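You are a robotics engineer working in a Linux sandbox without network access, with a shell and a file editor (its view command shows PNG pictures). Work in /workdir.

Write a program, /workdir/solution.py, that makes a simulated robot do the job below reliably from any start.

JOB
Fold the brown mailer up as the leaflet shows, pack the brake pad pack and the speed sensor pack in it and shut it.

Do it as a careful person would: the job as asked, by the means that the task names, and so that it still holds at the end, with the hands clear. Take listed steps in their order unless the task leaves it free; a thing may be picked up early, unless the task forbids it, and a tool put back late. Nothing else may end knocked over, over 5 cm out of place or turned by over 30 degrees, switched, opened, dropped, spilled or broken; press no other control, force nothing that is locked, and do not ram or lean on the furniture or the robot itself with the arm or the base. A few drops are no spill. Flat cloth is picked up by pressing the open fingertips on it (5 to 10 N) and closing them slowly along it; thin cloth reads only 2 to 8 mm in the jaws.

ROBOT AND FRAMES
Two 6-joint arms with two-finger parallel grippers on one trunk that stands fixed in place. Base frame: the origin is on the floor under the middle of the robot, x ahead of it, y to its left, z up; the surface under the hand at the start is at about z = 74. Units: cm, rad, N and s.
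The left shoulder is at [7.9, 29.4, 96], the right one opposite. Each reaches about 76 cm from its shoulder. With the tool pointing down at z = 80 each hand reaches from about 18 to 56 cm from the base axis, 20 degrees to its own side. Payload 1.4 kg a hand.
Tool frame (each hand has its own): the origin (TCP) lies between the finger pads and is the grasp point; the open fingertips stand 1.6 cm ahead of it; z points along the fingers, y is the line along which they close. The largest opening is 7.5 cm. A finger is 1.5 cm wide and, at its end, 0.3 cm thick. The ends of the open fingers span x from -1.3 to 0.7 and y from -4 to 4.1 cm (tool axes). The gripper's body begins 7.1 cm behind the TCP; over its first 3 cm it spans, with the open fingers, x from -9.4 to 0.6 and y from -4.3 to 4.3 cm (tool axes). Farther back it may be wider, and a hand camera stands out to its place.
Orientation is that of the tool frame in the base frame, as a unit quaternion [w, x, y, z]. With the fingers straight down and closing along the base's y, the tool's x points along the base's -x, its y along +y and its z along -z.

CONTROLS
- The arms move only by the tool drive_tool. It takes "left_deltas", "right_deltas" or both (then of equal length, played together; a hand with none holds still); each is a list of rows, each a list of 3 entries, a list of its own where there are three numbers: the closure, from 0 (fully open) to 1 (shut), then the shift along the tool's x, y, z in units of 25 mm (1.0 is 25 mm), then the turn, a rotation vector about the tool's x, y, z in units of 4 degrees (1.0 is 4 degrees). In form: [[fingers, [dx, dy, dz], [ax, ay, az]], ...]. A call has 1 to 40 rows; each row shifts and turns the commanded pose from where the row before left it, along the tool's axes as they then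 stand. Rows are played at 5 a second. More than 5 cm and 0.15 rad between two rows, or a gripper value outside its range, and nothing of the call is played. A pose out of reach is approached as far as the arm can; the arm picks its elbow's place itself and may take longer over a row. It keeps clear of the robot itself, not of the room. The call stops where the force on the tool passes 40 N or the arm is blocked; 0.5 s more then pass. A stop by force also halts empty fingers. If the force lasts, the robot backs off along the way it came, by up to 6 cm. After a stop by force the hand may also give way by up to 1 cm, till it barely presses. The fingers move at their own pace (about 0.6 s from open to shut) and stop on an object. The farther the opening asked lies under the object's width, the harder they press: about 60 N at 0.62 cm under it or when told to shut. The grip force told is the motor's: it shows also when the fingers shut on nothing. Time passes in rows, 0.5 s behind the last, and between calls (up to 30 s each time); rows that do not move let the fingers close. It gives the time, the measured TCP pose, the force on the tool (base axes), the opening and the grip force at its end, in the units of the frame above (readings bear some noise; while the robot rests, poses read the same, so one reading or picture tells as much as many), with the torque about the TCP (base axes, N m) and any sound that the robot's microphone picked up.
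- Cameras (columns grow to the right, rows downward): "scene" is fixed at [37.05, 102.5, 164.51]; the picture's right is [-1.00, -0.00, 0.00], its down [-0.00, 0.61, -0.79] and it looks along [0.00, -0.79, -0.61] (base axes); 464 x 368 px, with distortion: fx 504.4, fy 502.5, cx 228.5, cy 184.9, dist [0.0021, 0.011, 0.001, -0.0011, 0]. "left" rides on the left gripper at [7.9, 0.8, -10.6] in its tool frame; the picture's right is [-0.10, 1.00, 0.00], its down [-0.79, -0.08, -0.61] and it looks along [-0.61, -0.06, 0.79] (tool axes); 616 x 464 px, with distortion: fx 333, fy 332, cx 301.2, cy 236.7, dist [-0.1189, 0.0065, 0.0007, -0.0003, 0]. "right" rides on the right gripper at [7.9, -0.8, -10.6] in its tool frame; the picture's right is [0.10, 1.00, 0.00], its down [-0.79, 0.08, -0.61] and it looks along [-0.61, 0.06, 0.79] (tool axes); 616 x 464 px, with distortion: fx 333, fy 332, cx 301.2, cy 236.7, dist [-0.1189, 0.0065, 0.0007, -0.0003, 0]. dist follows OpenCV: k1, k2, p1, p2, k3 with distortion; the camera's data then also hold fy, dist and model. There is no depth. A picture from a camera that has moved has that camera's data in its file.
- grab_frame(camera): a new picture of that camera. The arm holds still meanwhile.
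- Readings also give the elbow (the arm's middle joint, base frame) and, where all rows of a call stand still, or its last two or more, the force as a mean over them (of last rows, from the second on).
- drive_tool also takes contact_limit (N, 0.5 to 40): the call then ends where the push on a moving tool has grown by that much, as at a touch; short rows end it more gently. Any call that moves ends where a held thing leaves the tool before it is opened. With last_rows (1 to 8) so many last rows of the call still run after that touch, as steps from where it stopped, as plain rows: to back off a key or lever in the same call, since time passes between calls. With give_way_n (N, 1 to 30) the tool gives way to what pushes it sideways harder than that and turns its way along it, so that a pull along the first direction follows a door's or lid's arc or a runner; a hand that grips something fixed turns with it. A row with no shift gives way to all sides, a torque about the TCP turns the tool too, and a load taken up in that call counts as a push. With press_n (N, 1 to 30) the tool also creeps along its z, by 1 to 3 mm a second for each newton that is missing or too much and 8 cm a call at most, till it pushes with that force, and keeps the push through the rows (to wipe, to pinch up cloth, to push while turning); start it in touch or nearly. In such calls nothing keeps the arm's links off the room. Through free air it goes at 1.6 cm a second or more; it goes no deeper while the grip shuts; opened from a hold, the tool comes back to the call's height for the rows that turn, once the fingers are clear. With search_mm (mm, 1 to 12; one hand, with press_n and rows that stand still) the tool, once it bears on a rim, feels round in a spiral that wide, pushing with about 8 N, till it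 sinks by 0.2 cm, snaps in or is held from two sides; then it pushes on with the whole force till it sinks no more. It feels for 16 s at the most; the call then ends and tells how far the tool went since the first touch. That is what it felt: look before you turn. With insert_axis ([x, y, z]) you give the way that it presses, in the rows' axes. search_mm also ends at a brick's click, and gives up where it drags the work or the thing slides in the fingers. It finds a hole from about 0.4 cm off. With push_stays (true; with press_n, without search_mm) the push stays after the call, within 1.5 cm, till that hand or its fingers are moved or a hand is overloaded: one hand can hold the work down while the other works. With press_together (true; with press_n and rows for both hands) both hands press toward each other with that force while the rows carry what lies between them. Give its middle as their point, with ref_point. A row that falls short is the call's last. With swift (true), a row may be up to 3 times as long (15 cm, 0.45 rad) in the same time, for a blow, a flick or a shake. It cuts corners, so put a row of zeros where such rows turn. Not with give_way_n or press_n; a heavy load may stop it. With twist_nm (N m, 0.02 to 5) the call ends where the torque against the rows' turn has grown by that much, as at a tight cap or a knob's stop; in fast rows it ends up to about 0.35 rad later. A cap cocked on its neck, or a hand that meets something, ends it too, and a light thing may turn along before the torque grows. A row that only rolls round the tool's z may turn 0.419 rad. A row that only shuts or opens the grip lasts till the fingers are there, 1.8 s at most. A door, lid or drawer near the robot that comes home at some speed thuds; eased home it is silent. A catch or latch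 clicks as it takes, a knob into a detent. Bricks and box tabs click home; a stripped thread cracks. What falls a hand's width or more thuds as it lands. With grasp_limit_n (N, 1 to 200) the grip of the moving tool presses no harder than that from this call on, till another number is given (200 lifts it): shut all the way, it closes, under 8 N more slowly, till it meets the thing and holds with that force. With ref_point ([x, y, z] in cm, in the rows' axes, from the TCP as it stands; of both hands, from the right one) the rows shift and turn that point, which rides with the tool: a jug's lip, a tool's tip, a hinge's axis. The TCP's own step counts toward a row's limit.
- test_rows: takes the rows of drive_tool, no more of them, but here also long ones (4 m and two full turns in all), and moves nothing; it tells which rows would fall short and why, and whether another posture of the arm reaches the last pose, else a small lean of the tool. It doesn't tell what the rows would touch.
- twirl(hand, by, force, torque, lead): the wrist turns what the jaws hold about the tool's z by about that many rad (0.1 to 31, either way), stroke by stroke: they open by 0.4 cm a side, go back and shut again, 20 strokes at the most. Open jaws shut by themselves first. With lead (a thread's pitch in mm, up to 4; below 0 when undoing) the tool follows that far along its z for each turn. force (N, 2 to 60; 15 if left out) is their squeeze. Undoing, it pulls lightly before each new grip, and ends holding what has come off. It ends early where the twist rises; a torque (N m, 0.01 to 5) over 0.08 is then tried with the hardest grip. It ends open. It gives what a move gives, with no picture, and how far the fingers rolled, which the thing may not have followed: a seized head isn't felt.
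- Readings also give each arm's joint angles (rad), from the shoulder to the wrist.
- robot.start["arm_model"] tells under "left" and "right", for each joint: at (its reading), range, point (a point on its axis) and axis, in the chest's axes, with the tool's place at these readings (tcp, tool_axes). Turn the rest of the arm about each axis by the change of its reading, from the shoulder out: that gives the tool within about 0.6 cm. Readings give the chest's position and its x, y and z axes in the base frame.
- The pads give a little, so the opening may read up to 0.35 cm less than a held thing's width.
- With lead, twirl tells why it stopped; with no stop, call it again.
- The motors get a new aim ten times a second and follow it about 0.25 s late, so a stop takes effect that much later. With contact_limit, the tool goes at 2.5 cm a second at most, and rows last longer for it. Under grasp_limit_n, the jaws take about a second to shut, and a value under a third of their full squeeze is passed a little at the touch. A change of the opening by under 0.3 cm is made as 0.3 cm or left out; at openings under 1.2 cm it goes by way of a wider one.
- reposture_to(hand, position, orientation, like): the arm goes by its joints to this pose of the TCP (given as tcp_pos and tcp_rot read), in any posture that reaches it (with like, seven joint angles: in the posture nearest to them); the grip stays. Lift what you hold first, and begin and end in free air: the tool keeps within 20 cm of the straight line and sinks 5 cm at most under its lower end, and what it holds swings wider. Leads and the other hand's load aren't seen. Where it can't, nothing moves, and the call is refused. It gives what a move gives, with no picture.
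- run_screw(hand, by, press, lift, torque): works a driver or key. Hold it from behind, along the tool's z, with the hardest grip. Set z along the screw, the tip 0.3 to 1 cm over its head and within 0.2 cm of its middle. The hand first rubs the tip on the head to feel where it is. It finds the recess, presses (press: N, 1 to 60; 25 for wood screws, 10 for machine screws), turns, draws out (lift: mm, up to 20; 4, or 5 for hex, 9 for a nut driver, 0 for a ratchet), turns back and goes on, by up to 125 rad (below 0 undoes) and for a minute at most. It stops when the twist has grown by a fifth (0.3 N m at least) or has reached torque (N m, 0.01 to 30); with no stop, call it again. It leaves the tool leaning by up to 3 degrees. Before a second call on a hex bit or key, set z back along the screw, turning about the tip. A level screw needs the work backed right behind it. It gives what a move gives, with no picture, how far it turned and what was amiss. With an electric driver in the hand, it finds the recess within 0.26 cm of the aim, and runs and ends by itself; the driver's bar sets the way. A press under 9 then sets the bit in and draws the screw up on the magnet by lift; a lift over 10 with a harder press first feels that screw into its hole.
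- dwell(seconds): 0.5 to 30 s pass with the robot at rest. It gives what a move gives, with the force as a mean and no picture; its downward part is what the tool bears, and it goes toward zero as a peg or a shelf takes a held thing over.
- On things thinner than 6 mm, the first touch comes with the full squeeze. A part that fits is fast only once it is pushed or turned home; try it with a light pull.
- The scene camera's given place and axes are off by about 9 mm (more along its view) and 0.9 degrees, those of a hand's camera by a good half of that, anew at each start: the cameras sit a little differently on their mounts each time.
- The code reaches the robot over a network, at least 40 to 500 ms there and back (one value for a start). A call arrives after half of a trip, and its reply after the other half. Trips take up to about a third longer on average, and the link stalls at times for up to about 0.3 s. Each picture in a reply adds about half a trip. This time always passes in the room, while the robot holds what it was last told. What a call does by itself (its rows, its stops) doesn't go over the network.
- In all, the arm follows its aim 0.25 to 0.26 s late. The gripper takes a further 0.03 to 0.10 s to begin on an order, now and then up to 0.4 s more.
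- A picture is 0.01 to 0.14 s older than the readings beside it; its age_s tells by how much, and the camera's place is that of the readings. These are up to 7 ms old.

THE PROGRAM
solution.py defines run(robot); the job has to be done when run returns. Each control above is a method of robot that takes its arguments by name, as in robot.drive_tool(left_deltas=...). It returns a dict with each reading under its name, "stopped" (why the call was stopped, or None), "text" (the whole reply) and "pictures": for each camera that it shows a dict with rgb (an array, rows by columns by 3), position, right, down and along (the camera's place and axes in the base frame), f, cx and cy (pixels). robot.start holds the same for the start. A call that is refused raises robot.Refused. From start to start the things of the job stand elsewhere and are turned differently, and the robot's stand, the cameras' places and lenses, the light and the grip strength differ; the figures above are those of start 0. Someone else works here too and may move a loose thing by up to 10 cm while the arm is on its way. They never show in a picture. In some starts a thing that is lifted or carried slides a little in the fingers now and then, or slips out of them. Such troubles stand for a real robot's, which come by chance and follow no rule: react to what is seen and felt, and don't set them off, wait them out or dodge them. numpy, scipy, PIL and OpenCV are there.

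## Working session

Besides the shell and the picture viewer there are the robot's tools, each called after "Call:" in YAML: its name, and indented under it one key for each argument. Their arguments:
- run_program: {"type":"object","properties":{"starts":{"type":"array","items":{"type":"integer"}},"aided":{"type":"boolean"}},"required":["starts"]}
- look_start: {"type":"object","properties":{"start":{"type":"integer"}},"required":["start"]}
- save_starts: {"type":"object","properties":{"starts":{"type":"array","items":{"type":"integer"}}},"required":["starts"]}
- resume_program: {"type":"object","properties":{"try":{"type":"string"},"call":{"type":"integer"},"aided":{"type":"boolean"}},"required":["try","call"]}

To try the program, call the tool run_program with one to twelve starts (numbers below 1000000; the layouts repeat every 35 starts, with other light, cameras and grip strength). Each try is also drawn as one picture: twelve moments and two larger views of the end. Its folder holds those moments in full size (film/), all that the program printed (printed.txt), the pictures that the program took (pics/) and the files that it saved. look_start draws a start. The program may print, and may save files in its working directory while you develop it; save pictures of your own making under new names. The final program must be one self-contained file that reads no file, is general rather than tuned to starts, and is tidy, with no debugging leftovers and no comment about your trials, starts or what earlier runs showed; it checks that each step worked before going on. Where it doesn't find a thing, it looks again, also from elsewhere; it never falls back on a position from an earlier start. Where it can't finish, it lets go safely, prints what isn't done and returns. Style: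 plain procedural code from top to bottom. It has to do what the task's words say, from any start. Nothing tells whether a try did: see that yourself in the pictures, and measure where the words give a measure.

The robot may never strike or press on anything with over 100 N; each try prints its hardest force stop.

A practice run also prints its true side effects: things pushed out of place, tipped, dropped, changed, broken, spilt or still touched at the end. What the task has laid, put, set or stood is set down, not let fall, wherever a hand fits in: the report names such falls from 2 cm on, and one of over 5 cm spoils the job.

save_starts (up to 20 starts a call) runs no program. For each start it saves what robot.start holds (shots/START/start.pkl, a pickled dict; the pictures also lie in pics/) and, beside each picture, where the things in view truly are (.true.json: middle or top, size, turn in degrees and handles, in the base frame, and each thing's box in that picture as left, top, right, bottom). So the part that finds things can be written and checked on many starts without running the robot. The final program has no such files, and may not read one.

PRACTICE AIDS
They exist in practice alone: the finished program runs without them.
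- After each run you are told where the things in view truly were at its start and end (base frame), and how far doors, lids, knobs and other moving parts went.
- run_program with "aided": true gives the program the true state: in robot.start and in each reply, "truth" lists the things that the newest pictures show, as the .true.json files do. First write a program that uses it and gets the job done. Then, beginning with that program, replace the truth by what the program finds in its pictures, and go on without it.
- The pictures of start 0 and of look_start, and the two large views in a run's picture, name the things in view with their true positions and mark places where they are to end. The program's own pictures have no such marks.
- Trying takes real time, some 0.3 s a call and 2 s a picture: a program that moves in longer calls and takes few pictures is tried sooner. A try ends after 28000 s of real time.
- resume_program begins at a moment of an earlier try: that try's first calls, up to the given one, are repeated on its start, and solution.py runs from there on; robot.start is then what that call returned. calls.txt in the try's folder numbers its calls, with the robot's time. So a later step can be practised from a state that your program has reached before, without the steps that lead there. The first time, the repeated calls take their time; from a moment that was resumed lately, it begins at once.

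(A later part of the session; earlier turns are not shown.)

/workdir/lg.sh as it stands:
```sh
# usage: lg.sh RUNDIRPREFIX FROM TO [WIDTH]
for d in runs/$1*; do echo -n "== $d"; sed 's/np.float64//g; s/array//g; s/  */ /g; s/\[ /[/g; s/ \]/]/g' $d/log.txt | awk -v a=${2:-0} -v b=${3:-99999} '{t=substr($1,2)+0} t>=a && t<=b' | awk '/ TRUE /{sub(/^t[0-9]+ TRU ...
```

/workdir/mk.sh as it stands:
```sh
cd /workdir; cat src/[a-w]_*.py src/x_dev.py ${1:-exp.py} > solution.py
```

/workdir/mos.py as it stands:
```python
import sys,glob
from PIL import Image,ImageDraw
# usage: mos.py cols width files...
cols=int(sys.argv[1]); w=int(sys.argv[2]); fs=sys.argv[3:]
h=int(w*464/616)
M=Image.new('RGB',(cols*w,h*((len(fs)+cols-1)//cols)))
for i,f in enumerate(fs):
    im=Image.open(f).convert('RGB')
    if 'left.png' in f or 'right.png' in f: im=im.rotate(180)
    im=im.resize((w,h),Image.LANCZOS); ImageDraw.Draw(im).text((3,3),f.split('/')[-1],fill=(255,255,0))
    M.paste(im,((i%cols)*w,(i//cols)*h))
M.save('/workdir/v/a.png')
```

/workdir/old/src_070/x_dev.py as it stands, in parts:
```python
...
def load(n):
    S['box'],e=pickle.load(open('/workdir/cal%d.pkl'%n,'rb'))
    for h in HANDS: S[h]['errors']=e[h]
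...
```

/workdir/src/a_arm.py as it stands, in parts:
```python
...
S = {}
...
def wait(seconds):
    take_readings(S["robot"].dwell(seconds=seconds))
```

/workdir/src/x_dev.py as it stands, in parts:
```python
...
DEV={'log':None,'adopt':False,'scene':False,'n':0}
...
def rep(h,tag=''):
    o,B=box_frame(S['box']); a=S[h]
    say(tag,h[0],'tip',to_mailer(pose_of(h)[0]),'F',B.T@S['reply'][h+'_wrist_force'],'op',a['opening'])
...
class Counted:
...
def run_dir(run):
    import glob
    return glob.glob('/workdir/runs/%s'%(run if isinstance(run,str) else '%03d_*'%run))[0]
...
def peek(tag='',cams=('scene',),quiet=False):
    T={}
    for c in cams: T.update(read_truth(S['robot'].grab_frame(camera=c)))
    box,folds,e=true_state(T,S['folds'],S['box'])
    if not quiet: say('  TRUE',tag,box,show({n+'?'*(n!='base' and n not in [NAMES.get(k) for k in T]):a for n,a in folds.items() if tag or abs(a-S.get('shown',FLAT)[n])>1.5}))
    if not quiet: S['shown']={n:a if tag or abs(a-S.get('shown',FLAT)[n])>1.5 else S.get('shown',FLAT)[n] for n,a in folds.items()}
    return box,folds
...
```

Call:
resume_program:
  try: "074_start0"
  call: 346
  aided: true

```text
start 0: the program ran to its end; ended at 1446 s after 399 calls; force stops 0; side effects: none; picture: runs/086_start0/film.png
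truly, at the start (base frame, cm): brown mailer middle [40.3, 8.5, 74.1], turned 168.0 degrees; brake pad pack middle [36.1, 30.3, 74.8], turned 172.0 degrees; brown mailer inside top [40.3, 8.1, 74.3], turned 168.0 degrees; speed sensor pack middle [41.0, -34.0, 74.8], turned -33.0 degrees; brown mailer lid middle [36.9, -8.1, 74.1], turned to -0.0 degrees (shut 90.0, open 0.0); brown mailer right lid wing middle [26.8, -6.1, 74.1], turned to 0.0 degrees (shut 90.0, open 0.0); brown mailer tuck flap middle [35.3, -16.0, 74.1], turned to -0.0 degrees (shut 90.0, open 0.0); brown mailer back wall middle [38.6, 0.1, 74.1], turned to -0.0 degrees (shut 90.0, open 0.0); brown mailer right front ear middle [30.8, 19.0, 74.1], turned to -0.0 degrees (shut 90.0, open 0.0); brown mailer right back ear middle [27.4, 2.5, 74.1], turned to 0.0 degrees (shut 90.0, open 0.0); brown mailer front wall middle [42.1, 16.8, 74.1], turned to 0.0 degrees (shut 90.0, open 0.0); brown mailer left lid wing middle [47.0, -10.3, 74.1], turned to 0.0 degrees (shut 90.0, open 0.0); brown mailer right outer wall middle [28.3, 10.9, 74.1], turned to -0.0 degrees (shut 90.0, open 0.0); brown mailer right wall top middle [25.2, 11.6, 74.1], turned to -0.0 degrees (shut 90.0, open 0.0); brown mailer right inner wall middle [22.1, 12.2, 74.1], turned to 0.0 degrees (shut 90.0, open 0.0); brown mailer left back ear middle [49.9, -2.1, 74.1], turned to 0.0 degrees (shut 90.0, open 0.0)
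truly, at the end (base frame, cm): brown mailer middle [44.1, -0.2, 74.1], turned -89.0 degrees; speed sensor pack middle [43.4, -2.5, 75.1], turned 6.0 degrees; brown mailer left wall top middle [44.0, 8.9, 80.0], turned to 81.3 degrees (shut 90.0, open 0.0); brown mailer right wall top middle [44.3, -9.2, 80.0], turned to 86.5 degrees (shut 90.0, open 0.0); brown mailer left lid wing middle [43.7, 7.6, 78.5], turned to 100.9 degrees (shut 90.0, open 0.0); brown mailer left outer wall middle [44.0, 9.2, 77.1], turned to 89.6 degrees (shut 90.0, open 0.0); brown mailer right lid wing middle [44.0, -8.0, 78.5], turned to 100.9 degrees (shut 90.0, open 0.0); brown mailer right outer wall middle [44.3, -9.5, 77.1], turned to 89.5 degrees (shut 90.0, open 0.0); brown mailer lid middle [44.2, -0.2, 80.6], turned to 82.3 degrees (shut 90.0, open 0.0); brown mailer tuck flap middle [38.8, -0.3, 78.6], turned to 96.6 degrees (shut 90.0, open 0.0); brown mailer front wall middle [38.5, -0.3, 77.0], turned to 89.8 degrees (shut 90.0, open 0.0); brown mailer back wall middle [49.7, -0.1, 77.1], turned to 91.3 degrees (shut 90.0, open 0.0)
truly, parts that move: brown mailer lid turns from 90 (shut) to 0 (open) degrees: -0 at the start, -2.9 to 82.3 on the way, 82.3 at the end; brown mailer right lid wing turns from 90 (shut) to 0 (open) degrees: 0 at the start, -0.5 to 172 on the way, 100.9 at the end; brown mailer tuck flap turns from 90 (shut) to 0 (open) degrees: -0 at the start, -1.4 to 116.1 on the way, 96.6 at the end; brown mailer back wall turns from 90 (shut) to 0 (open) degrees: -0 at the start, -0 to 91.3 on the way, 91.3 at the end; brown mailer right front ear turns from 90 (shut) to 0 (open) degrees: -0 at the start, -0 to 92.1 on the way, 89.5 at the end; brown mailer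 right back ear turns from 90 (shut) to 0 (open) degrees: 0 at the start, 0 to 90.2 on the way, 89.5 at the end; brown mailer front wall turns from 90 (shut) to 0 (open) degrees: 0 at the start, 0 to 91.3 on the way, 89.8 at the end; brown mailer left lid wing turns from 90 (shut) to 0 (open) degrees: 0 at the start, 0 to 172 on the way, 100.9 at the end
```

```bash
cd /workdir; sh lg.sh 086 0 9999 200; cat runs/086*/printed.txt | tail
```

```text
== runs/086_start0
t707 plan right 0.83 [0. -1. 0.] tilt25 az90 | [0. 0. 0.] tilt90 az-35
t713 obs353 lr 0.88 [40.9 -0.6 270.7] err[0.1 0.2 0.] 
t728 obs362 r 0.78 [41.4 -0.6 271.5] err[0.4 0.5 0.] top+=1/6 
t758 STOP row 5 (right hand): the held thing left the tool 
t820 obs415 lr 0.92 [41.6 -0.3 270.4] err[0.1 0.1 -0.] top+=65/53 inner+=49/61 fe+=93/88  M415
t820 plan right 0.81 [0. -1. 0.] tilt25 az90 | [0. 0. 0.] tilt90 az-35
t829 obs418 lr 0.83 [41.7 -0.1 270.4] err[0.2 0.3 -0.] inner+=50/61 fe+=93/88 
t844 obs427 r 0.82 [41.9 -0. 269.9] err[0.4 0.3 -0.3] top+=64/53 inner+=50/61 
t875 STOP row 4 (right hand): the held thing left the tool 
t880 STOP row 3 (right hand): the held thing left the tool 
t892 HEARD click, click
t923 obs473 lr 0.95 [41.5 0.4 268.2] err[0.2 0.2 0.1] top+=63/82 fe+=93/90 inner+=111/97  M473
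t923 plan left 0.83 [0. -1. 0.] tilt25 az90 | [0. 0. 0.] tilt40 az90
t932 obs476 lr 0.94 [41.7 0.3 268.4] err[0.4 0. 0.3] top+=61/82 fe+=93/90 inner+=113/97 
t947 obs485 l 0.68 [41.7 0.3 267.1] err[0.4 0.2 0.3] inner+=112/98 top+=63/82 fe+=93/90 
t977 STOP row 5 (left hand): the held thing left the tool 
t977 HEARD click, click
t1003 obs521 lr 0.93 [41.9 -0.1 265.5] err[0.4 0.3 0.3] top+=60/82 top-=85/81 fe+=93/90 inner+=114/97  M521
t1003 DONE fold_sides front=90 back=90 fe+=93 be+=88 outer+=89 top+=60 inner+=114 fe-=89 be-=92 outer-=91 top-=85 inner-=96 M521
t1003 plan left 1.00 [0. 0. 0.] tilt0 az0 
t1009 pack brake (([40.5, 42.2, 73.9]), 19, (1.7), (0.18)) ([40.2, 41.7, 74.8], -161.0)
t1026 pack brake (([40.1, 42. , 73.9]), 19, (1.7), (0.18)) ([39.8, 41.4, 74.8], -161.0)
t1031 obs541 lr 0.93 [41.9 -0. 265.7] err[0.4 0.3 0.4] top+=59/82 top-=86/81 inner+=115/97 fe+=93/90 inner-=94/98  M541
t1031 plan left 0.18 [0. 0. 0.] tilt30 az90 
t1037 pack brake (([40.2, 41.9, 73.9]), 19, (1.7), (0.12)) ([39.8, 41.4, 74.8], -161.0)
t1060 obs557 lr 0.92 [41.8 0.2 265.4] err[0.3 0.5 0.2] top+=61/82 inner+=116/97 
t1060 slid [-0. 0.5 -0.1] {'at': ([42.8, 3. , 83.4]), 'yaw': (-2.589289515640554), 'size': ([7.5, 4.8, 1.7]), 'miss': (0.08552406549779781)}
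t1068 pack brake (([44.3, 2.6, 73.6]), -3, (1.7), (0.47)) ([41.7, 2.5, 75.1], 176.0)
t1076 obs567 lr 0.94 [41.8 0. 265.6] err[0.3 0.3 0.4] top+=59/82 top-=74/81 inner+=115/97 fe+=93/90 inner-=104/98  M567
t1076 plan right 0.59 [0. 0. 0.] tilt35 az90 
t1082 pack speed (([40.7, -42.2, 74.]), 160, (1.7), (0.09)) ([39.8, -42.1, 74.8], -21.0)
t1102 obs581 rl 0.90 [41.8 -0.2 265.8] err[0.3 0.1 0.7] top+=61/82 inner+=116/97 fe+=93/90 top-=76/81 inner-=103/98 
t1102 slid [-0.2 0.5 -0.2] {'at': ([42.4, -2.6, 83.1]), 'yaw': (-4.451571935159805), 'size': ([8.5, 4.5, 1.7]), 'miss': (0.10147450326331366)}
t1114 pack speed (([46. , -3.1, 73.3]), -4, (1.7), (0.8)) ([40.9, -3.2, 75.1], -5.0)
t1121 obs594 lr 0.94 [41.9 -0. 265.5] err[0.4 0.3 0.3] top+=59/82 top-=71/81 fe+=93/90 inner+=117/97 inner-=107/98  M594
t1121 plan left 0.45 [0. 0. 0.] tilt50 az90 
t1144 pack speed LOST ([35.6, -10.7, 75.1], -2.0)
t1194 pack speed (([36.4, -9. , 73.8]), 4, (1.7), (0.44)) ([36.6, -8.7, 75.1], 4.0)
t1194 obs619 lr 0.94 [37.6 -6.4 269.1] err[0.3 0.2 0.2] top+=56/87 inner+=117/93 top-=72/81  M619
t1194 DONE pack_both front=91 back=89 fe+=92 be+=88 outer+=88 top+=56 inner+=117 fe-=89 be-=92 outer-=90 top-=72 inner-=107 M619
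t1194 plan left 0.85 [0. 0. 0.] tilt90 az-30 | [2. 0. 0.] tilt90 az120
t1207 obs623 lr 0.92 [37.4 -6.4 269.2] err[0.1 0.2 0.4] top+=55/87 inner+=118/93 top-=70/81 inner-=110/98 
t1219 obs633 l 0.86 [41.6 0.1 -91.8] err[-0. 0.2 -1.] inner+=117/93 top+=55/87 back=86/90 inner-=109/98 top-=70/81 
t1252 obs646 lr 0.94 [42. -0.2 -91.] err[0.3 0.1 -0.] wing-=100/101 top+=53/86 top-=66/81 fe+=93/90 inner+=119/93 inner-=112/98  M646
t1252 plan right 0.79 [0. 0. 0.] tilt90 az-150 | [-2. 0. 0.] tilt90 az70
t1261 obs649 lr 0.88 [41.7 -0.1 -91.2] err[0.1 0.2 -0.2] top-=65/81 inner-=113/98 top+=55/86 fe+=93/90 inner+=117/93 
t1272 obs658 r 0.89 [41.9 -0.3 -88.9] err[-0. 0.1 0.7] inner-=113/98 top-=65/81 fe+=93/90 inner+=117/93 top+=55/86 
t1305 obs672 lr 0.94 [42.1 0.2 -89.2] err[0.2 0.3 0.] wing+=101/101 top-=62/81 top+=56/86 inner-=115/98 fe+=93/90 inner+=116/93  M672
t1305 plan right 0.49 [4. 0. 0.] tilt90 az-130 | [-4. 0. 0.] tilt90 az60
t1315 obs675 lr 0.90 [42. 0.1 -89.4] err[0.1 0.3 -0.3] top-=62/81 inner-=116/98 top+=59/86 
t1327 obs685 r 0.73 [41.7 -0.5 -88.5] err[-0. -0.1 0.5] inner-=116/98 top-=63/81 
t1357 obs700 lr 0.94 [42.1 -0.2 -90.1] err[0.3 0.3 -0.1] top+=57/86 top-=60/81 inner+=116/93 tuck=35/35 inner-=117/98  M700
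t1357 plan left 1.00 [-4. 0. 0.] tilt0 az0 
t1369 obs704 lr 0.94 [42. -0.1 -90.3] err[0.2 0.4 -0.2] top-=60/81 inner-=118/98 top+=58/86 
t1392 obs711 lr 0.94 [43.3 -0.6 -88.8] err[0.2 0.3 -0.] top+=56/86 top-=58/81 inner+=117/93 tuck=62/64 inner-=119/98  M711
t1392 DONE fold_lid front=91 back=89 tuck=62 fe+=90 be+=88 wing+=100 outer+=88 top+=56 inner+=117 fe-=88 be-=92 wing-=101 outer-=89 top-=58 inner-=119 M711
t1392 plan left 0.72 [0. 0. 0.] tilt50 az0 
t1401 obs714 lr 0.91 [43.2 -0.5 -88.8] err[0.1 0.4 -0.1] top-=57/81 top+=56/86 inner-=120/98 inner+=117/93 
t1446 obs745 lr 0.91 [44.4 0.2 -88.7] err[0.3 0.4 0.3] top-=56/81 top+=56/86 inner-=121/98 inner+=117/93  M745
t1446 DONE shut_lid front=91 back=91 lid=87 tuck=92 fe+=90 be+=88 wing+=99 outer+=88 top+=56 inner+=117 fe-=88 be-=92 wing-=102 outer-=88 top-=56 inner-=121 M745
```

View /workdir/runs/086_start0/film.png

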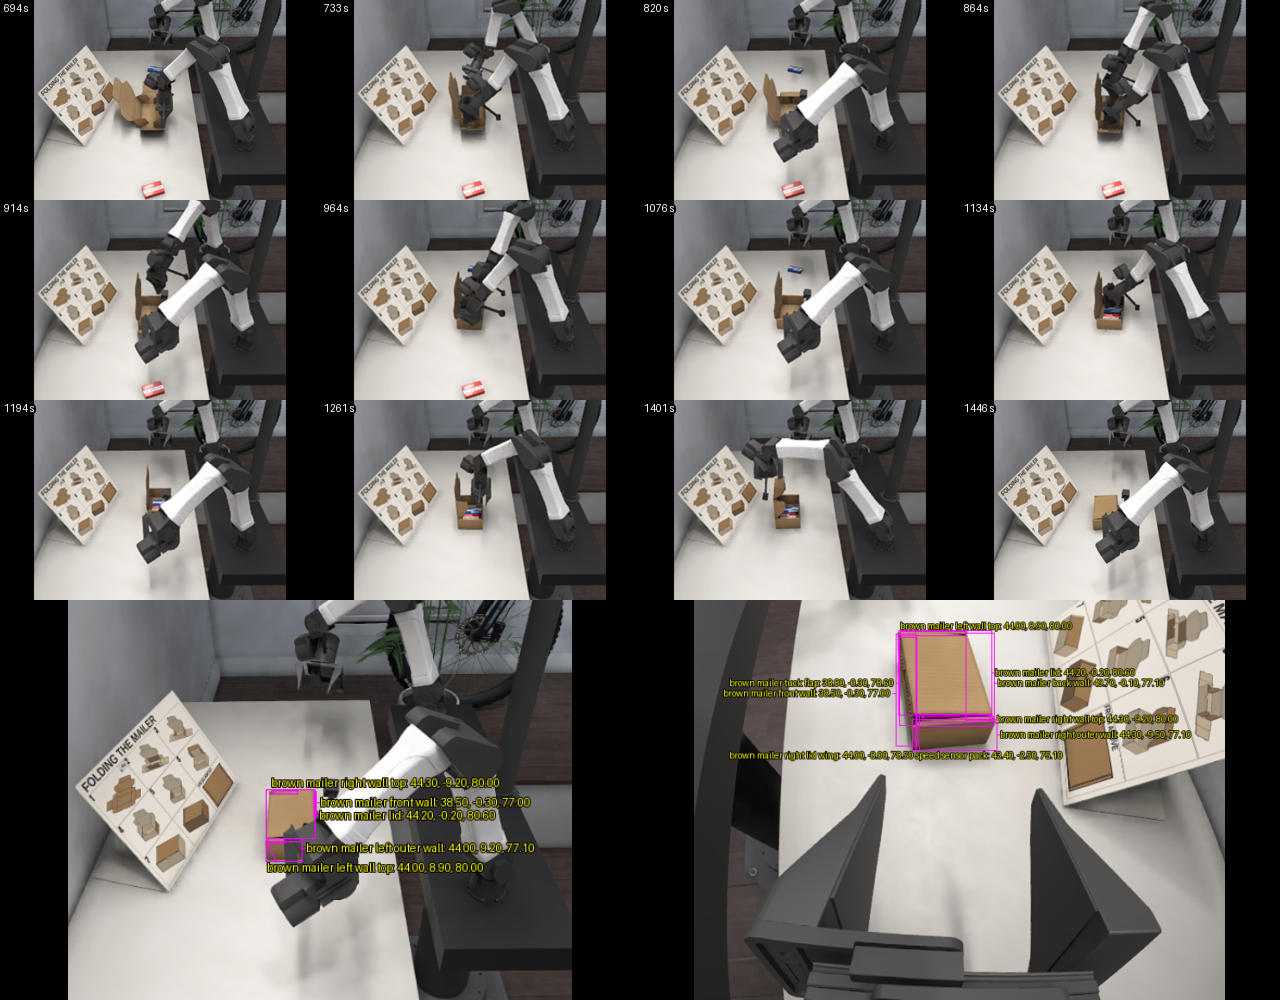

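```bash
cd /workdir; cat src/h_find.py; cat ov2.py; cat off.py
```

```text
# ---------------------------------------------------------------- finding things

def from_above(views):
    """Maps of the table's plane: light, yellow, red, card, and whether it was seen."""
    total = np.zeros((5,) + GRID.shape[:2])
    for view in views:
        uv, rays = project(view, GRID), GRID - view["p"]
        ahead = rays @ view["R"][:, 2] > 0.55 * np.linalg.norm(rays, axis=-1)
        weight = ahead * (sample(view["clear"], uv) > 0.99) * (40 / np.linalg.norm(rays, axis=-1)) ** 6
        total += weight * np.array([sample(view[layer], uv) for layer in ("light", "yellow", "red", "card")] + [1 + 0 * weight])
    return total / (total[4] + 1e-9)


def look_round(headings):
    """Views from high up; each arm turns outward through some headings for as long as it sees the table go on."""
    def high(hand, heading, pitch):
        return posture_stop(hand, [heading, -0.2 * pitch, 1.68 - 0.6 * pitch, 1.46 - 0.2 * pitch, 0, 0])

    for hand in sorted(HANDS, key=lambda hand: SIDE[hand] * pose_of(hand)[0][1]):
        travel(hand, high(hand, headings[0], 0))
    views = []
    for hand in HANDS:
        for k, heading in enumerate(headings):
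            ahead = ([6, 30] + np.outer(range(25, 50), [np.cos(heading), np.sin(heading)])) * [1, SIDE[hand]]
            light, _, _, _, seen = from_above(views)
            if k and np.mean(((light > -0.9) * seen)[cell(ahead)]) < 0.25:
                break
            for pitch in (0.36, 0) if k % 2 else (0, 0.36):
                travel(hand, high(hand, heading, pitch))
                views.append(look(hand))
    return [developed(view) for view in views]


def find_blank(views):
    """The pose at which the flat blank's shape covers the most card, and how well it matches there."""
    _, _, _, card, seen = from_above(views)
    votes, found = (np.clip(4 * card - 2, -1, 1) * seen).astype(np.float32), []
    for heading in range(-180, 180, 4):
        shape = np.zeros((260, 260), np.float32)
        for panel in PANELS.values():
            corners = panel["corners"] @ turn("z", heading)[:2, :2].T
            cv2.fillPoly(shape, [(4 * corners[:, ::-1] + 130).astype(np.int32)], 1)
        shape = cv2.resize(shape, (65, 65), interpolation=cv2.INTER_AREA)
        match = cv2.filter2D(votes, -1, shape, borderType=cv2.BORDER_CONSTANT) / shape.sum()
        found.append((match.max(), *GRID.reshape(-1, 3)[match.argmax(), :2], heading))
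    return np.array(max(found)[1:]), max(found)[0]


def map_table(views):
    """Notes how far each place is inside the table's edge, and how far from things that are no part of the job."""
    light, yellow, red, _, seen = from_above(views)
    blank = np.min([gap for _, gap in gaps_to_card(to_mailer(GRID), FLAT)], 0) < 2.5
    plain = (light > -0.5) & (seen > 0.5) & (np.hypot(yellow, red) < 0.09)
    S["inside"] = -distance_out(hull_of(largest(opened(plain | blank & (yellow > 0.2), 5))))
    foreign = opened(~blank & (yellow > 0.12) & (yellow > red), 2)
    count, labels = cv2.connectedComponents(grown(foreign, 13).astype(np.uint8))
    things = [hull_of(foreign & (labels == k)) for k in range(1, count) if foreign[labels == k].sum() > 40]
    S["apart"] = distance_out(np.any(things + [0 * blank], 0)) - 4


def sight_pack(name, view, floor=TABLE, slack=0.1):
    """A pack's pose from the outline of its colour in a view, with by how many cm that misses."""
    pixels = np.argwhere(view["paints"][name])[:, ::-1]
    if len(pixels) < 40:
        return {"miss": 99}
    rays = rays_through(view, pixels) @ view["R"].T
    places = view["p"] + rays * ((floor + 1.5 - view["p"][2]) / np.minimum(rays[:, 2:], -0.01))
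    near = (np.linalg.norm(places - view["p"], axis=1) < 90) & ((S["inside"][cell(places)] > -3) | (floor > TABLE))
    near &= near.any() and np.linalg.norm(places - np.median(places[near], 0), axis=1) < 9
    if near.sum() < 40:
        return {"miss": 99}
    ways = np.array([np.cos(np.arange(24) * np.pi / 12), np.sin(np.arange(24) * np.pi / 12)])
    extent, middle = (pixels[near] @ ways).max(0) - 0.4, places[near].mean(0)
    pixel, sights = np.linalg.norm(middle - view["p"]) / view["f"], []

    def misses(x, size):
        corners = (np.array(list(np.ndindex(2, 2, 2))) - [0.5, 0.5, 0]) * size @ turn("z", x[3]).T + x[:3]
        return np.r_[((project(view, corners) @ ways).max(0) - extent) * pixel, 0.2 * (x[2] - floor) / slack]

    for size in (PACKS[name], PACKS[name][[0, 2, 1]]):
        for yaw in (0, 60, 120):
            best = least_squares(misses, [*middle[:2], floor, yaw], x_scale=[1, 1, 1, 15], max_nfev=15, args=(size,))
            sights.append({"at": best.x[:3], "yaw": best.x[3], "size": size, "miss": np.sqrt(np.mean(best.fun ** 2)) + pixel + 0.1 * (size[2] > 2)})
    return min(sights, key=lambda sight: sight["miss"])


def note_pack(name, views):
    """Notes where a pack lies, if one of some views shows it well; else it counts as lost."""
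    sight = min([sight_pack(name, view) for view in views], key=lambda sight: sight["miss"])
    S["packs"].pop(name, None)
    if sight["miss"] < 0.8:
        S["packs"][name] = sight
    return name in S["packs"]


SWEEPS = ((-0.8, -0.05, 0.7), (-0.45, 0.3, 1.05, 1.8))


def survey():
    """Finds the blank, the table and the packs, and with the blank as a gauge the arms' errors."""
    views, unknown = [], S["spread"]
    for headings in SWEEPS:
        views += look_round(headings)
        S["box"], match = find_blank(views)
        S["spread"] = unknown
        if match > 0.35 and track(views, stir=2.5):
            for hand in HANDS:
                fit_fingers(hand, [view for view in views if view["hand"] == hand])
            views = [developed(view) for view in views]
            map_table(views)
            if all([note_pack(name, views) for name in PACKS]):
                return
        S["box"] = np.array([200.0, 0, 0])
    raise Hitch("could not find the mailer and both packs")
import glob
exec(compile(''.join(open(f).read() for f in sorted(glob.glob('/workdir/src/[a-w]_*.py'))+['/workdir/src/x_dev.py']),'all','exec'))
class R0:
    def __init__(s,n): s.start=pickle.load(open('/workdir/shots/%d/start.pkl'%n,'rb'))
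def survey_data(f):
    n=int(f.split('start')[1].split('/')[0]); set_up(R0(n%35 if n%35<20 else 0))
    T,raws=pickle.load(open(f,'rb')); views=[cook(r) for r in raws]
    return n,T,[developed(v) for v in views]
def rgb_of(v): return cv2.imdecode(v['raw']['picture']['rgb'],1)[...,::-1].copy()
def overlay(v,box=None,folds=None,span=3.5):
    im=rgb_of(v); im[v['clear']<.5]//=2
    e=seen_edges(v,*placed(S['box'] if box is None else box,S['folds'] if folds is None else folds)); 
    if len(e['rim']):
        off,plain=find_edges(v,e,span)
        for (a,b),rim,p in zip(e['uv'],e['rim'],plain): cv2.circle(im,(int(a+.5),int(b+.5)),1,((0,255,0) if rim else (255,255,0)) if p>.3 else ((0,0,255) if rim else (255,0,255)),-1)
    return im[::-1,::-1]
def sheet(ims,cols,w,name='v/a.png'):
    ims=[cv2.resize(np.ascontiguousarray(i),(w,int(w*i.shape[0]/i.shape[1])),interpolation=cv2.INTER_AREA) for i in ims]
    ims+=[ims[0]*0]*(-len(ims)%cols)
    cv2.imwrite(name,np.vstack([np.hstack(ims[r:r+cols]) for r in range(0,len(ims),cols)]))
def map_rgb(M):
    l,y,r,c,seen=M; g=l+(y-r)/3
    return (np.clip(np.exp(np.stack([g-y,g,g+r],-1))*230,0,255)*seen[...,None]).astype(np.uint8)[::-1,::-1]
import glob
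exec(compile(''.join(open(f).read() for f in sorted(glob.glob('/workdir/src/[a-w]_*.py'))+['/workdir/src/x_dev.py']),'all','exec'))
def play(aims,**o):
    for h,s in aims.items():
        a=S[h]; a['aim'],a['asked']=s[-1]; a['opening']=a['asked']; a['q']=S[h].get('last',a['aim']); a['lag']=np.zeros(6)
    S['reply']['t']+=.2*max(len(s) for s in aims.values())+.7
    return True
_af=against_friction
def against_friction(hand,route):
    S[hand]['last']=route[-1][0]; return _af(hand,route)
def settle(*a,**k): pass
def wait(s): pass
def mark(*a): pass
def look(hand): return {'hand':hand}
def developed(v): return v
def track(*a,**k): return True
def sight_pack(*a,**k): return {'miss':9}
def note_pack(name,views):
    S['packs'][name]=dict(S['true'][name]); return True
_cp=carry_pack
def carry_pack(name,plan,half,goal,height):
    global note_pack
    old=note_pack; n=[0]
    def note_pack(name,views):
        n[0]+=1
        if n[0]==2: S['true'][name].update(at=to_room([goal[0],goal[1],goal[3]]),yaw=goal[2]+S['box'][2]); say('carried',name[:5],S['true'][name]['at'])
        return old(name,views)
    for h in HANDS: S[h]['squeeze']=50
    try: _cp(name,plan,half,goal,height)
    finally: note_pack=old
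_pp=pull_pack
def pull_pack(name):
    p=S['true'][name]; _pp(name); h='left' if p['at'][1]>0 else 'right'; t=np.array([36,22*SIDE[h],TABLE])-p['at']; p['at']=p['at']+t*min(1,11/np.linalg.norm(t)); say('pulled',name[:5],p['at'])
_go=go
def go(plan,way):
    _go(plan,way)
    if way and way[-1]['opening']<1.1 and way[-1]['opening']>.8: S['clicks']=1
def layout(n):
    import json
    class R: start=pickle.load(open('/workdir/shots/%d/start.pkl'%n,'rb'))
    set_up(R); S['reply']=dict(S['reply']); S['robot']=Fake(); T={}
    for f in glob.glob('/workdir/shots/%d/pics/*.true.json'%n):
        d=json.load(open(f))
        for t in (d if isinstance(d,list) else d.get('things',[])): T[t['name']]=t
    S['true']={k:dict(at=np.r_[T[k]['centre'][:2],TABLE],yaw=T[k]['yaw'],size=PACKS[k]) for k in PACKS}
    S['packs']=copy.deepcopy(S['true']); S['box']=np.r_[T['brown mailer']['centre'][:2],T['brown mailer']['yaw']]
    m=glob.glob('/workdir/maps/%d.pkl'%n)
    if m: S['inside'],S['apart']=pickle.load(open(m[0],'rb'))
    else: S['inside']=GRID[...,0]-22
def survey(): pass
def state(run,call):
    S.clear(); S.update(pickle.load(open(run_dir(run)+'/state_%d.pkl'%call,'rb'))); S['reply']={'t':0}; S['verbose']=0; S.pop('only',0); S.pop('cam',0); S['robot']=Fake(); S['true']=copy.deepcopy(S['packs'])
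_choose=choose
def choose(way,options,*a,**k):
    try: return _choose(way,options,*a,**k)
    except Hitch:
        if S.get('why',1):
            for h in HANDS: print(' why',h,'each',[len(rate(h,[s],options,999)) for s in way],'cum',[len(rate(h,way[:i+1],options,999)) for i in range(len(way))],'other',len(rate(OTHER[h],a[0],a[1],999)) if a and a[0] else '')
        raise
class Fake:
    n=0; start={'t':0}
    def grab_frame(s,**k): return {}
def resume(robot,run,call): state(run,call); S['robot']=Fake()
def peek(*a,**k): return S['box'],S['folds']
def rep(*a,**k): pass
class Planned(Exception): pass
def score_of(f,n=1):
    """scores of the first n plans that f makes"""
    global dev_plan
    import copy
    got=[]; old=dev_plan; keep=copy.deepcopy({k:v for k,v in S.items() if k!='robot'}); S['why']=0
    def dev_plan(p):
        got.append(p)
        if len(got)>=n: raise Planned
    try: f()
    except (Planned,Hitch): pass
    dev_plan=old; S.pop('hold',None); S.update(keep)
    return got
def explain(hand,way,options,top=2):
    """per stop: joint room, body gap, card clearance (and which) for the best options"""
    res=[]
    for o in options:
        row=[]
        for s in in_room(dict(axes=o[0],shift=o[2] if len(o)>2 else np.zeros(3)),way):
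            q,room=inverse(hand,s['tip']-TIP*s['R'][:,2],s['R'])
            row.append((q,(room-.03)/.15,(gap_to_body(hand,q)-.8-np.linalg.norm(s['force'])/8)/2.5,s))
        if min(min(r[1],r[2]) for r in row)<-1.5: continue
        cl=[clearance(*arm_balls(hand,r[0],r[3]['opening']),r[3]) for r in row]
        res.append((min(min(r[1],r[2],c) for r,c in zip(row,cl)),o,row,cl))
    for sc,o,row,cl in sorted(res,key=lambda r:-r[0])[:top]:
        out=[]
        for k,(r,c) in enumerate(zip(row,cl)):
            if min(r[1],r[2],c)<max(sc+.3,.5):
                if c<min(r[1],r[2]):
                    C,rad=arm_balls(hand,r[0],r[3]['opening']); at=r[3]; worst=(9,)
                    for n in list(PANELS):
                        if n in at.get('grip',()) or n in at.get('touch',()) or n in at.get('clasp',()): continue
                        g=dict(gaps_to_card(to_mailer(C,at.get('box')),dict(S['folds'],**at.get('folds',{}))))[n]-rad
                        if n in SWAYING: g=g-at.get('sway',.1)*np.maximum(C[:,2]-77,0)
                        g=g/np.where(np.arange(len(rad))<FINGERS,.5,1.3); i=g.argmin()
                        worst=min(worst,(g[i],n,'fing' if i<FINGERS else 'body' if i<FINGERS+14 else 'cam' if i<FINGERS+17 else 'arm'))
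                    out.append('%d:%.1f %s'%(k,c,'/'.join(worst[1:]) if worst[0]<c+.05 else 'touched/table'))
                else: out.append('%d:%s%.1f'%(k,'joint' if r[1]<r[2] else 'chest',min(r[1],r[2]))+(' q%s'%r[0][3:].round(1) if r[1]<r[2] else ''))
        print(' %s %.2f %s |'%(hand,sc,ang(o[0])),'; '.join(out))
def why(f,top=2):
    global choose
    old=choose
    def choose(way,options,ow=None,oo=None,hands=HANDS):
        for h in hands: explain(h,way,options,top)
        if ow:
            print(' other:')
            for h in hands: explain(OTHER[h],ow,oo,1)
        raise Planned
    try: f()
    except Planned: pass
    choose=old
```

```bash
cd /workdir; sed -n '376,415p' runs/086*/calls.txt | awk '{printf "%s:%s ",$1,$2}'; cat > exp.py <<'EOF'
def run(robot):
    S.clear(); S.update(pickle.load(open(run_dir(86)+'/obs_0362.pkl','rb'))['S'])
    S['robot']=Counted(robot,390); S['reply']=dict(robot.start); DEV['log']=open('log.txt','w'); wait(0.5)
    S['box'],S['folds']=peek('x',('scene','right'))
    rep('left');rep('right')
EOF
sh mk.sh
```

```text
376:747.0 377:748.4 378:749.2 379:750.7 380:751.5 381:752.4 382:753.4 383:754.2 384:755.9 385:757.9 386:759.5 387:760.9 388:762.9 389:764.5 390:766.2 391:767.8 392:769.5 393:771.9 394:773.8 395:775.4 396:777.0 397:779.5 398:781.3 399:783.2 400:785.0 401:787.7 402:789.5 403:791.2 404:792.8 405:794.9 406:795.7 407:797.1 408:798.6 409:800.2 410:801.6 411:803.1 412:811.6 413:820.3 414:820.4 415:820.6 
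```

Call:
resume_program:
  try: "086_start0"
  call: 389
  aided: true

```text
start 0: the program ran to its end; ended at 766 s after 3 calls; force stops 0; side effects: mailer left back ear is still touched; mailer right side is still touched; mailer right inner is still touched; mailer right dust is still touched; picture: runs/087_start0/film.png
truly, at the start (base frame, cm): brown mailer middle [40.3, 8.5, 74.1], turned 168.0 degrees; brake pad pack middle [36.1, 30.3, 74.8], turned 172.0 degrees; brown mailer inside top [40.3, 8.1, 74.3], turned 168.0 degrees; speed sensor pack middle [41.0, -34.0, 74.8], turned -33.0 degrees; brown mailer lid middle [36.9, -8.1, 74.1], turned to -0.0 degrees (shut 90.0, open 0.0); brown mailer right lid wing middle [26.8, -6.1, 74.1], turned to 0.0 degrees (shut 90.0, open 0.0); brown mailer tuck flap middle [35.3, -16.0, 74.1], turned to -0.0 degrees (shut 90.0, open 0.0); brown mailer back wall middle [38.6, 0.1, 74.1], turned to -0.0 degrees (shut 90.0, open 0.0); brown mailer right front ear middle [30.8, 19.0, 74.1], turned to -0.0 degrees (shut 90.0, open 0.0); brown mailer right back ear middle [27.4, 2.5, 74.1], turned to 0.0 degrees (shut 90.0, open 0.0); brown mailer front wall middle [42.1, 16.8, 74.1], turned to 0.0 degrees (shut 90.0, open 0.0); brown mailer left lid wing middle [47.0, -10.3, 74.1], turned to 0.0 degrees (shut 90.0, open 0.0); brown mailer right outer wall middle [28.3, 10.9, 74.1], turned to -0.0 degrees (shut 90.0, open 0.0); brown mailer right wall top middle [25.2, 11.6, 74.1], turned to -0.0 degrees (shut 90.0, open 0.0); brown mailer right inner wall middle [22.1, 12.2, 74.1], turned to 0.0 degrees (shut 90.0, open 0.0); brown mailer left back ear middle [49.9, -2.1, 74.1], turned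 to 0.0 degrees (shut 90.0, open 0.0)
truly, at the end (base frame, cm): brown mailer middle [41.0, -0.4, 74.2], turned -93.0 degrees; brake pad pack middle [40.2, 41.7, 74.8], turned -161.0 degrees; brown mailer inside top [41.4, -0.4, 74.3], turned -93.0 degrees; brown mailer left back ear middle [44.7, 8.2, 77.0], turned to 96.8 degrees (shut 90.0, open 0.0); brown mailer right wall top middle [40.7, -9.4, 80.1], turned to 69.6 degrees (shut 90.0, open 0.0); brown mailer right inner wall middle [40.7, -8.9, 77.4], turned to 106.6 degrees (shut 90.0, open 0.0); brown mailer right outer wall middle [40.6, -9.7, 77.1], turned to 89.7 degrees (shut 90.0, open 0.0); brown mailer right front ear middle [37.3, -9.2, 77.1], turned to 89.8 degrees (shut 90.0, open 0.0); brown mailer left outer wall middle [41.6, 11.2, 76.0], turned to 38.7 degrees (shut 90.0, open 0.0); brown mailer right back ear middle [43.8, -9.5, 77.0], turned to 89.5 degrees (shut 90.0, open 0.0); brown mailer left front ear middle [38.1, 8.7, 77.1], turned to 92.3 degrees (shut 90.0, open 0.0); brown mailer left wall top middle [41.7, 13.8, 78.0], turned to 3.5 degrees (shut 90.0, open 0.0); brown mailer left inner wall middle [41.8, 16.1, 80.2], turned to 1.1 degrees (shut 90.0, open 0.0); brown mailer left lid wing middle [47.3, 9.7, 85.5], turned to 1.0 degrees (shut 90.0, open 0.0); brown mailer back wall middle [46.7, -0.6, 77.1], turned to 89.3 degrees (shut 90.0, open 0.0); brown mailer right lid wing middle [46.4, -10.9, 85.5], turned to -0.5 degrees (shut 90.0, open 0.0)
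truly, parts that move: brown mailer lid turns from 90 (shut) to 0 (open) degrees: -0 at the start, -0.2 to -0 on the way, -0.2 at the end; brown mailer right lid wing turns from 90 (shut) to 0 (open) degrees: 0 at the start, -0.5 to 0.3 on the way, -0.5 at the end; brown mailer tuck flap turns from 90 (shut) to 0 (open) degrees: -0 at the start, -0 to 0.2 on the way, 0.2 at the end; brown mailer back wall turns from 90 (shut) to 0 (open) degrees: -0 at the start, -0 to 89.9 on the way, 89.3 at the end; brown mailer right front ear turns from 90 (shut) to 0 (open) degrees: -0 at the start, -0 to 92.1 on the way, 89.8 at the end; brown mailer right back ear turns from 90 (shut) to 0 (open) degrees: 0 at the start, 0 to 90.2 on the way, 89.5 at the end; brown mailer front wall turns from 90 (shut) to 0 (open) degrees: 0 at the start, 0 to 90 on the way, 86 at the end; brown mailer left lid wing turns from 90 (shut) to 0 (open) degrees: 0 at the start, 0 to 1 on the way, 1 at the end
```

```bash
cd /workdir; sh lg.sh 087 0 9999 300; python3 mos.py 2 616 runs/087*/pics/*.png
```

```text
== runs/087_start0 => x [41. -0.3 267.4] front?=87 back=89 fe+=90 be+=90 outer+=90 top+=70 inner+=107 fe-=92 be-=97 outer-=39 top-=4
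t766 l tip [-9.1 3.3 2.1] F [1.4 1.4 12.7] op 0.22
t766 r tip [8.9 0.4 3.4] F [-3.7 4.6 -1.1] op 1.15
```

View /workdir/v/a.png

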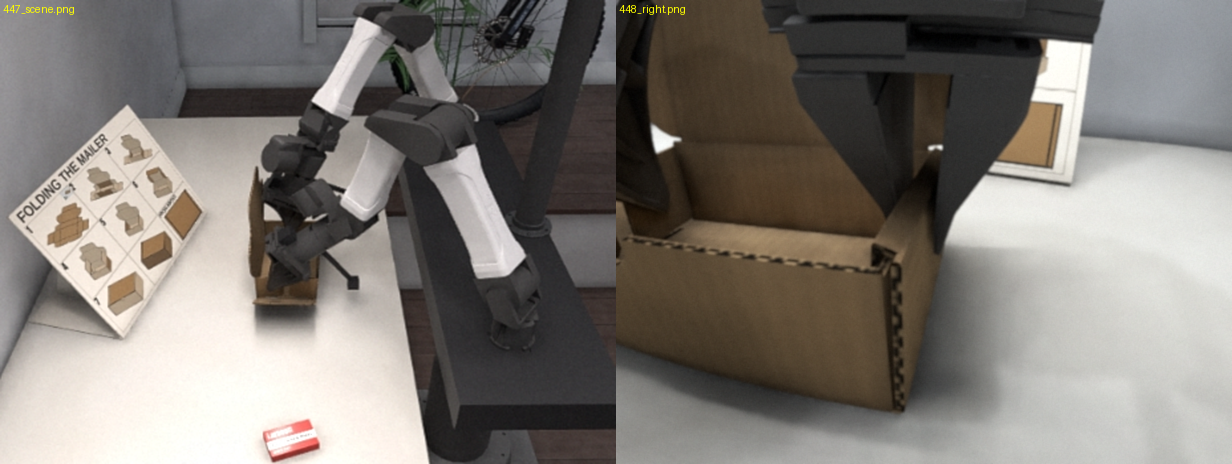

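Call:
resume_program:
  try: "086_start0"
  call: 392
  aided: true

```text
start 0: the program ran to its end; ended at 771 s after 3 calls; force stops 0; side effects: mailer left back ear is still touched; mailer right side is still touched; mailer right inner is still touched; picture: runs/088_start0/film.png
truly, at the start (base frame, cm): brown mailer middle [40.3, 8.5, 74.1], turned 168.0 degrees; brake pad pack middle [36.1, 30.3, 74.8], turned 172.0 degrees; brown mailer inside top [40.3, 8.1, 74.3], turned 168.0 degrees; speed sensor pack middle [41.0, -34.0, 74.8], turned -33.0 degrees; brown mailer lid middle [36.9, -8.1, 74.1], turned to -0.0 degrees (shut 90.0, open 0.0); brown mailer right lid wing middle [26.8, -6.1, 74.1], turned to 0.0 degrees (shut 90.0, open 0.0); brown mailer tuck flap middle [35.3, -16.0, 74.1], turned to -0.0 degrees (shut 90.0, open 0.0); brown mailer back wall middle [38.6, 0.1, 74.1], turned to -0.0 degrees (shut 90.0, open 0.0); brown mailer right front ear middle [30.8, 19.0, 74.1], turned to -0.0 degrees (shut 90.0, open 0.0); brown mailer right back ear middle [27.4, 2.5, 74.1], turned to 0.0 degrees (shut 90.0, open 0.0); brown mailer front wall middle [42.1, 16.8, 74.1], turned to 0.0 degrees (shut 90.0, open 0.0); brown mailer left lid wing middle [47.0, -10.3, 74.1], turned to 0.0 degrees (shut 90.0, open 0.0); brown mailer right outer wall middle [28.3, 10.9, 74.1], turned to -0.0 degrees (shut 90.0, open 0.0); brown mailer right wall top middle [25.2, 11.6, 74.1], turned to -0.0 degrees (shut 90.0, open 0.0); brown mailer right inner wall middle [22.1, 12.2, 74.1], turned to 0.0 degrees (shut 90.0, open 0.0); brown mailer left back ear middle [49.9, -2.1, 74.1], turned to 0.0 degrees (shut 90.0, open 0.0)
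truly, at the end (base frame, cm): brown mailer middle [41.1, -0.4, 74.1], turned -92.0 degrees; brake pad pack middle [40.2, 41.7, 74.8], turned -161.0 degrees; brown mailer left back ear middle [44.7, 8.2, 77.0], turned to 96.3 degrees (shut 90.0, open 0.0); brown mailer right front ear middle [37.4, -9.3, 77.1], turned to 89.8 degrees (shut 90.0, open 0.0); brown mailer right inner wall middle [40.8, -8.6, 77.3], turned to 98.2 degrees (shut 90.0, open 0.0); brown mailer right outer wall middle [40.7, -9.7, 77.1], turned to 90.2 degrees (shut 90.0, open 0.0); brown mailer right wall top middle [40.8, -9.4, 80.1], turned to 72.8 degrees (shut 90.0, open 0.0); brown mailer left outer wall middle [41.6, 11.2, 76.0], turned to 38.7 degrees (shut 90.0, open 0.0); brown mailer left front ear middle [38.1, 8.6, 77.1], turned to 92.3 degrees (shut 90.0, open 0.0); brown mailer left wall top middle [41.7, 13.7, 78.0], turned to 3.5 degrees (shut 90.0, open 0.0); brown mailer left inner wall middle [41.7, 16.0, 80.2], turned to 1.1 degrees (shut 90.0, open 0.0); brown mailer left lid wing middle [47.3, 9.7, 85.5], turned to 1.0 degrees (shut 90.0, open 0.0); brown mailer back wall middle [46.8, -0.6, 77.1], turned to 89.2 degrees (shut 90.0, open 0.0); brown mailer front wall middle [35.3, -0.2, 77.0], turned to 85.9 degrees (shut 90.0, open 0.0); brown mailer right lid wing middle [46.6, -10.9, 85.5], turned to -0.4 degrees (shut 90.0, open 0.0); brown mailer lid middle [46.9, -0.6, 85.4], turned to -0.4 degrees (shut 90.0, open 0.0)
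truly, parts that move: brown mailer lid turns from 90 (shut) to 0 (open) degrees: -0 at the start, -0.4 to -0 on the way, -0.4 at the end; brown mailer right lid wing turns from 90 (shut) to 0 (open) degrees: 0 at the start, -0.4 to 0 on the way, -0.4 at the end; brown mailer tuck flap turns from 90 (shut) to 0 (open) degrees: -0 at the start, -0 to -0 on the way, -0 at the end; brown mailer back wall turns from 90 (shut) to 0 (open) degrees: -0 at the start, -0 to 89.3 on the way, 89.2 at the end; brown mailer right front ear turns from 90 (shut) to 0 (open) degrees: -0 at the start, -0 to 90.2 on the way, 89.8 at the end; brown mailer right back ear turns from 90 (shut) to 0 (open) degrees: 0 at the start, 0 to 0 on the way, 0 at the end; brown mailer front wall turns from 90 (shut) to 0 (open) degrees: 0 at the start, 0 to 86 on the way, 85.9 at the end; brown mailer left lid wing turns from 90 (shut) to 0 (open) degrees: 0 at the start, 0 to 1 on the way, 1 at the end
```

Call:
resume_program:
  try: "086_start0"
  call: 395
  aided: true

```text
start 0: the program ran to its end; ended at 777 s after 3 calls; force stops 0; side effects: mailer left back ear is still touched; mailer right side is still touched; mailer right inner is still touched; picture: runs/089_start0/film.png
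truly, at the start (base frame, cm): brown mailer middle [40.3, 8.5, 74.1], turned 168.0 degrees; brake pad pack middle [36.1, 30.3, 74.8], turned 172.0 degrees; brown mailer inside top [40.3, 8.1, 74.3], turned 168.0 degrees; speed sensor pack middle [41.0, -34.0, 74.8], turned -33.0 degrees; brown mailer lid middle [36.9, -8.1, 74.1], turned to -0.0 degrees (shut 90.0, open 0.0); brown mailer right lid wing middle [26.8, -6.1, 74.1], turned to 0.0 degrees (shut 90.0, open 0.0); brown mailer tuck flap middle [35.3, -16.0, 74.1], turned to -0.0 degrees (shut 90.0, open 0.0); brown mailer back wall middle [38.6, 0.1, 74.1], turned to -0.0 degrees (shut 90.0, open 0.0); brown mailer right front ear middle [30.8, 19.0, 74.1], turned to -0.0 degrees (shut 90.0, open 0.0); brown mailer right back ear middle [27.4, 2.5, 74.1], turned to 0.0 degrees (shut 90.0, open 0.0); brown mailer front wall middle [42.1, 16.8, 74.1], turned to 0.0 degrees (shut 90.0, open 0.0); brown mailer left lid wing middle [47.0, -10.3, 74.1], turned to 0.0 degrees (shut 90.0, open 0.0); brown mailer right outer wall middle [28.3, 10.9, 74.1], turned to -0.0 degrees (shut 90.0, open 0.0); brown mailer right wall top middle [25.2, 11.6, 74.1], turned to -0.0 degrees (shut 90.0, open 0.0); brown mailer right inner wall middle [22.1, 12.2, 74.1], turned to 0.0 degrees (shut 90.0, open 0.0); brown mailer left back ear middle [49.9, -2.1, 74.1], turned to 0.0 degrees (shut 90.0, open 0.0)
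truly, at the end (base frame, cm): brown mailer middle [41.4, -0.6, 74.1], turned -90.0 degrees; brake pad pack middle [40.2, 41.7, 74.8], turned -161.0 degrees; brown mailer left back ear middle [44.7, 8.2, 76.9], turned to 94.1 degrees (shut 90.0, open 0.0); brown mailer right front ear middle [38.1, -9.6, 77.1], turned to 89.6 degrees (shut 90.0, open 0.0); brown mailer right inner wall middle [41.4, -9.3, 77.3], turned to 111.2 degrees (shut 90.0, open 0.0); brown mailer right outer wall middle [41.4, -9.9, 77.1], turned to 90.1 degrees (shut 90.0, open 0.0); brown mailer right wall top middle [41.4, -9.6, 80.1], turned to 68.8 degrees (shut 90.0, open 0.0); brown mailer left outer wall middle [41.5, 11.0, 76.0], turned to 38.7 degrees (shut 90.0, open 0.0); brown mailer left front ear middle [38.1, 8.4, 77.1], turned to 91.7 degrees (shut 90.0, open 0.0); brown mailer left wall top middle [41.5, 13.6, 78.0], turned to 3.5 degrees (shut 90.0, open 0.0); brown mailer left inner wall middle [41.5, 15.9, 80.2], turned to 1.1 degrees (shut 90.0, open 0.0); brown mailer left lid wing middle [47.3, 9.8, 85.5], turned to 1.0 degrees (shut 90.0, open 0.0); brown mailer back wall middle [47.1, -0.6, 77.1], turned to 89.3 degrees (shut 90.0, open 0.0); brown mailer front wall middle [35.6, -0.6, 77.0], turned to 85.8 degrees (shut 90.0, open 0.0); brown mailer right lid wing middle [47.3, -10.9, 85.5], turned to -0.4 degrees (shut 90.0, open 0.0); brown mailer lid middle [47.3, -0.6, 85.4], turned to -0.4 degrees (shut 90.0, open 0.0)
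truly, parts that move: brown mailer lid turns from 90 (shut) to 0 (open) degrees: -0 at the start, -0.4 to -0 on the way, -0.4 at the end; brown mailer right lid wing turns from 90 (shut) to 0 (open) degrees: 0 at the start, -0.4 to 0 on the way, -0.4 at the end; brown mailer tuck flap turns from 90 (shut) to 0 (open) degrees: -0 at the start, -0 to -0 on the way, -0 at the end; brown mailer back wall turns from 90 (shut) to 0 (open) degrees: -0 at the start, -0 to 90.2 on the way, 89.3 at the end; brown mailer right front ear turns from 90 (shut) to 0 (open) degrees: -0 at the start, -0 to 90.2 on the way, 89.6 at the end; brown mailer right back ear turns from 90 (shut) to 0 (open) degrees: 0 at the start, 0 to 0 on the way, 0 at the end; brown mailer front wall turns from 90 (shut) to 0 (open) degrees: 0 at the start, 0 to 86 on the way, 85.8 at the end; brown mailer left lid wing turns from 90 (shut) to 0 (open) degrees: 0 at the start, 0 to 1 on the way, 1 at the end
```

```bash
cd /workdir; sh lg.sh 088 0 9999 300; sh lg.sh 089 0 9999 300; python3 mos.py 2 616 runs/08[89]*/pics/*right.png
```

```text
== runs/088_start0 => x [41.1 -0.4 267.8] front=86 back=89 fe+=90 be+?=87 outer+=90 top+=73 inner+=98 fe-=92 be-=96 outer-=39 top-=4
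t771 l tip [-9.1 3.3 2.1] F [1.3 1. 12.9] op 0.22
t771 r tip [8.5 -1.4 1.9] F [6.4 -5.9 2.2] op 1.67
== runs/089_start0 => x [41.4 -0.6 269.8] front=86 back=89 fe+=90 be+?=87 outer+=90 top+=69 inner+=111 fe-=92 be-=94 outer-=39 top-=4
t776 l tip [-9.3 3.3 2.1] F [0.1 0.1 13.8] op 0.22
t776 r tip [9. -1.1 2.7] F [-1.4 -0.1 15.] op 0.87
```

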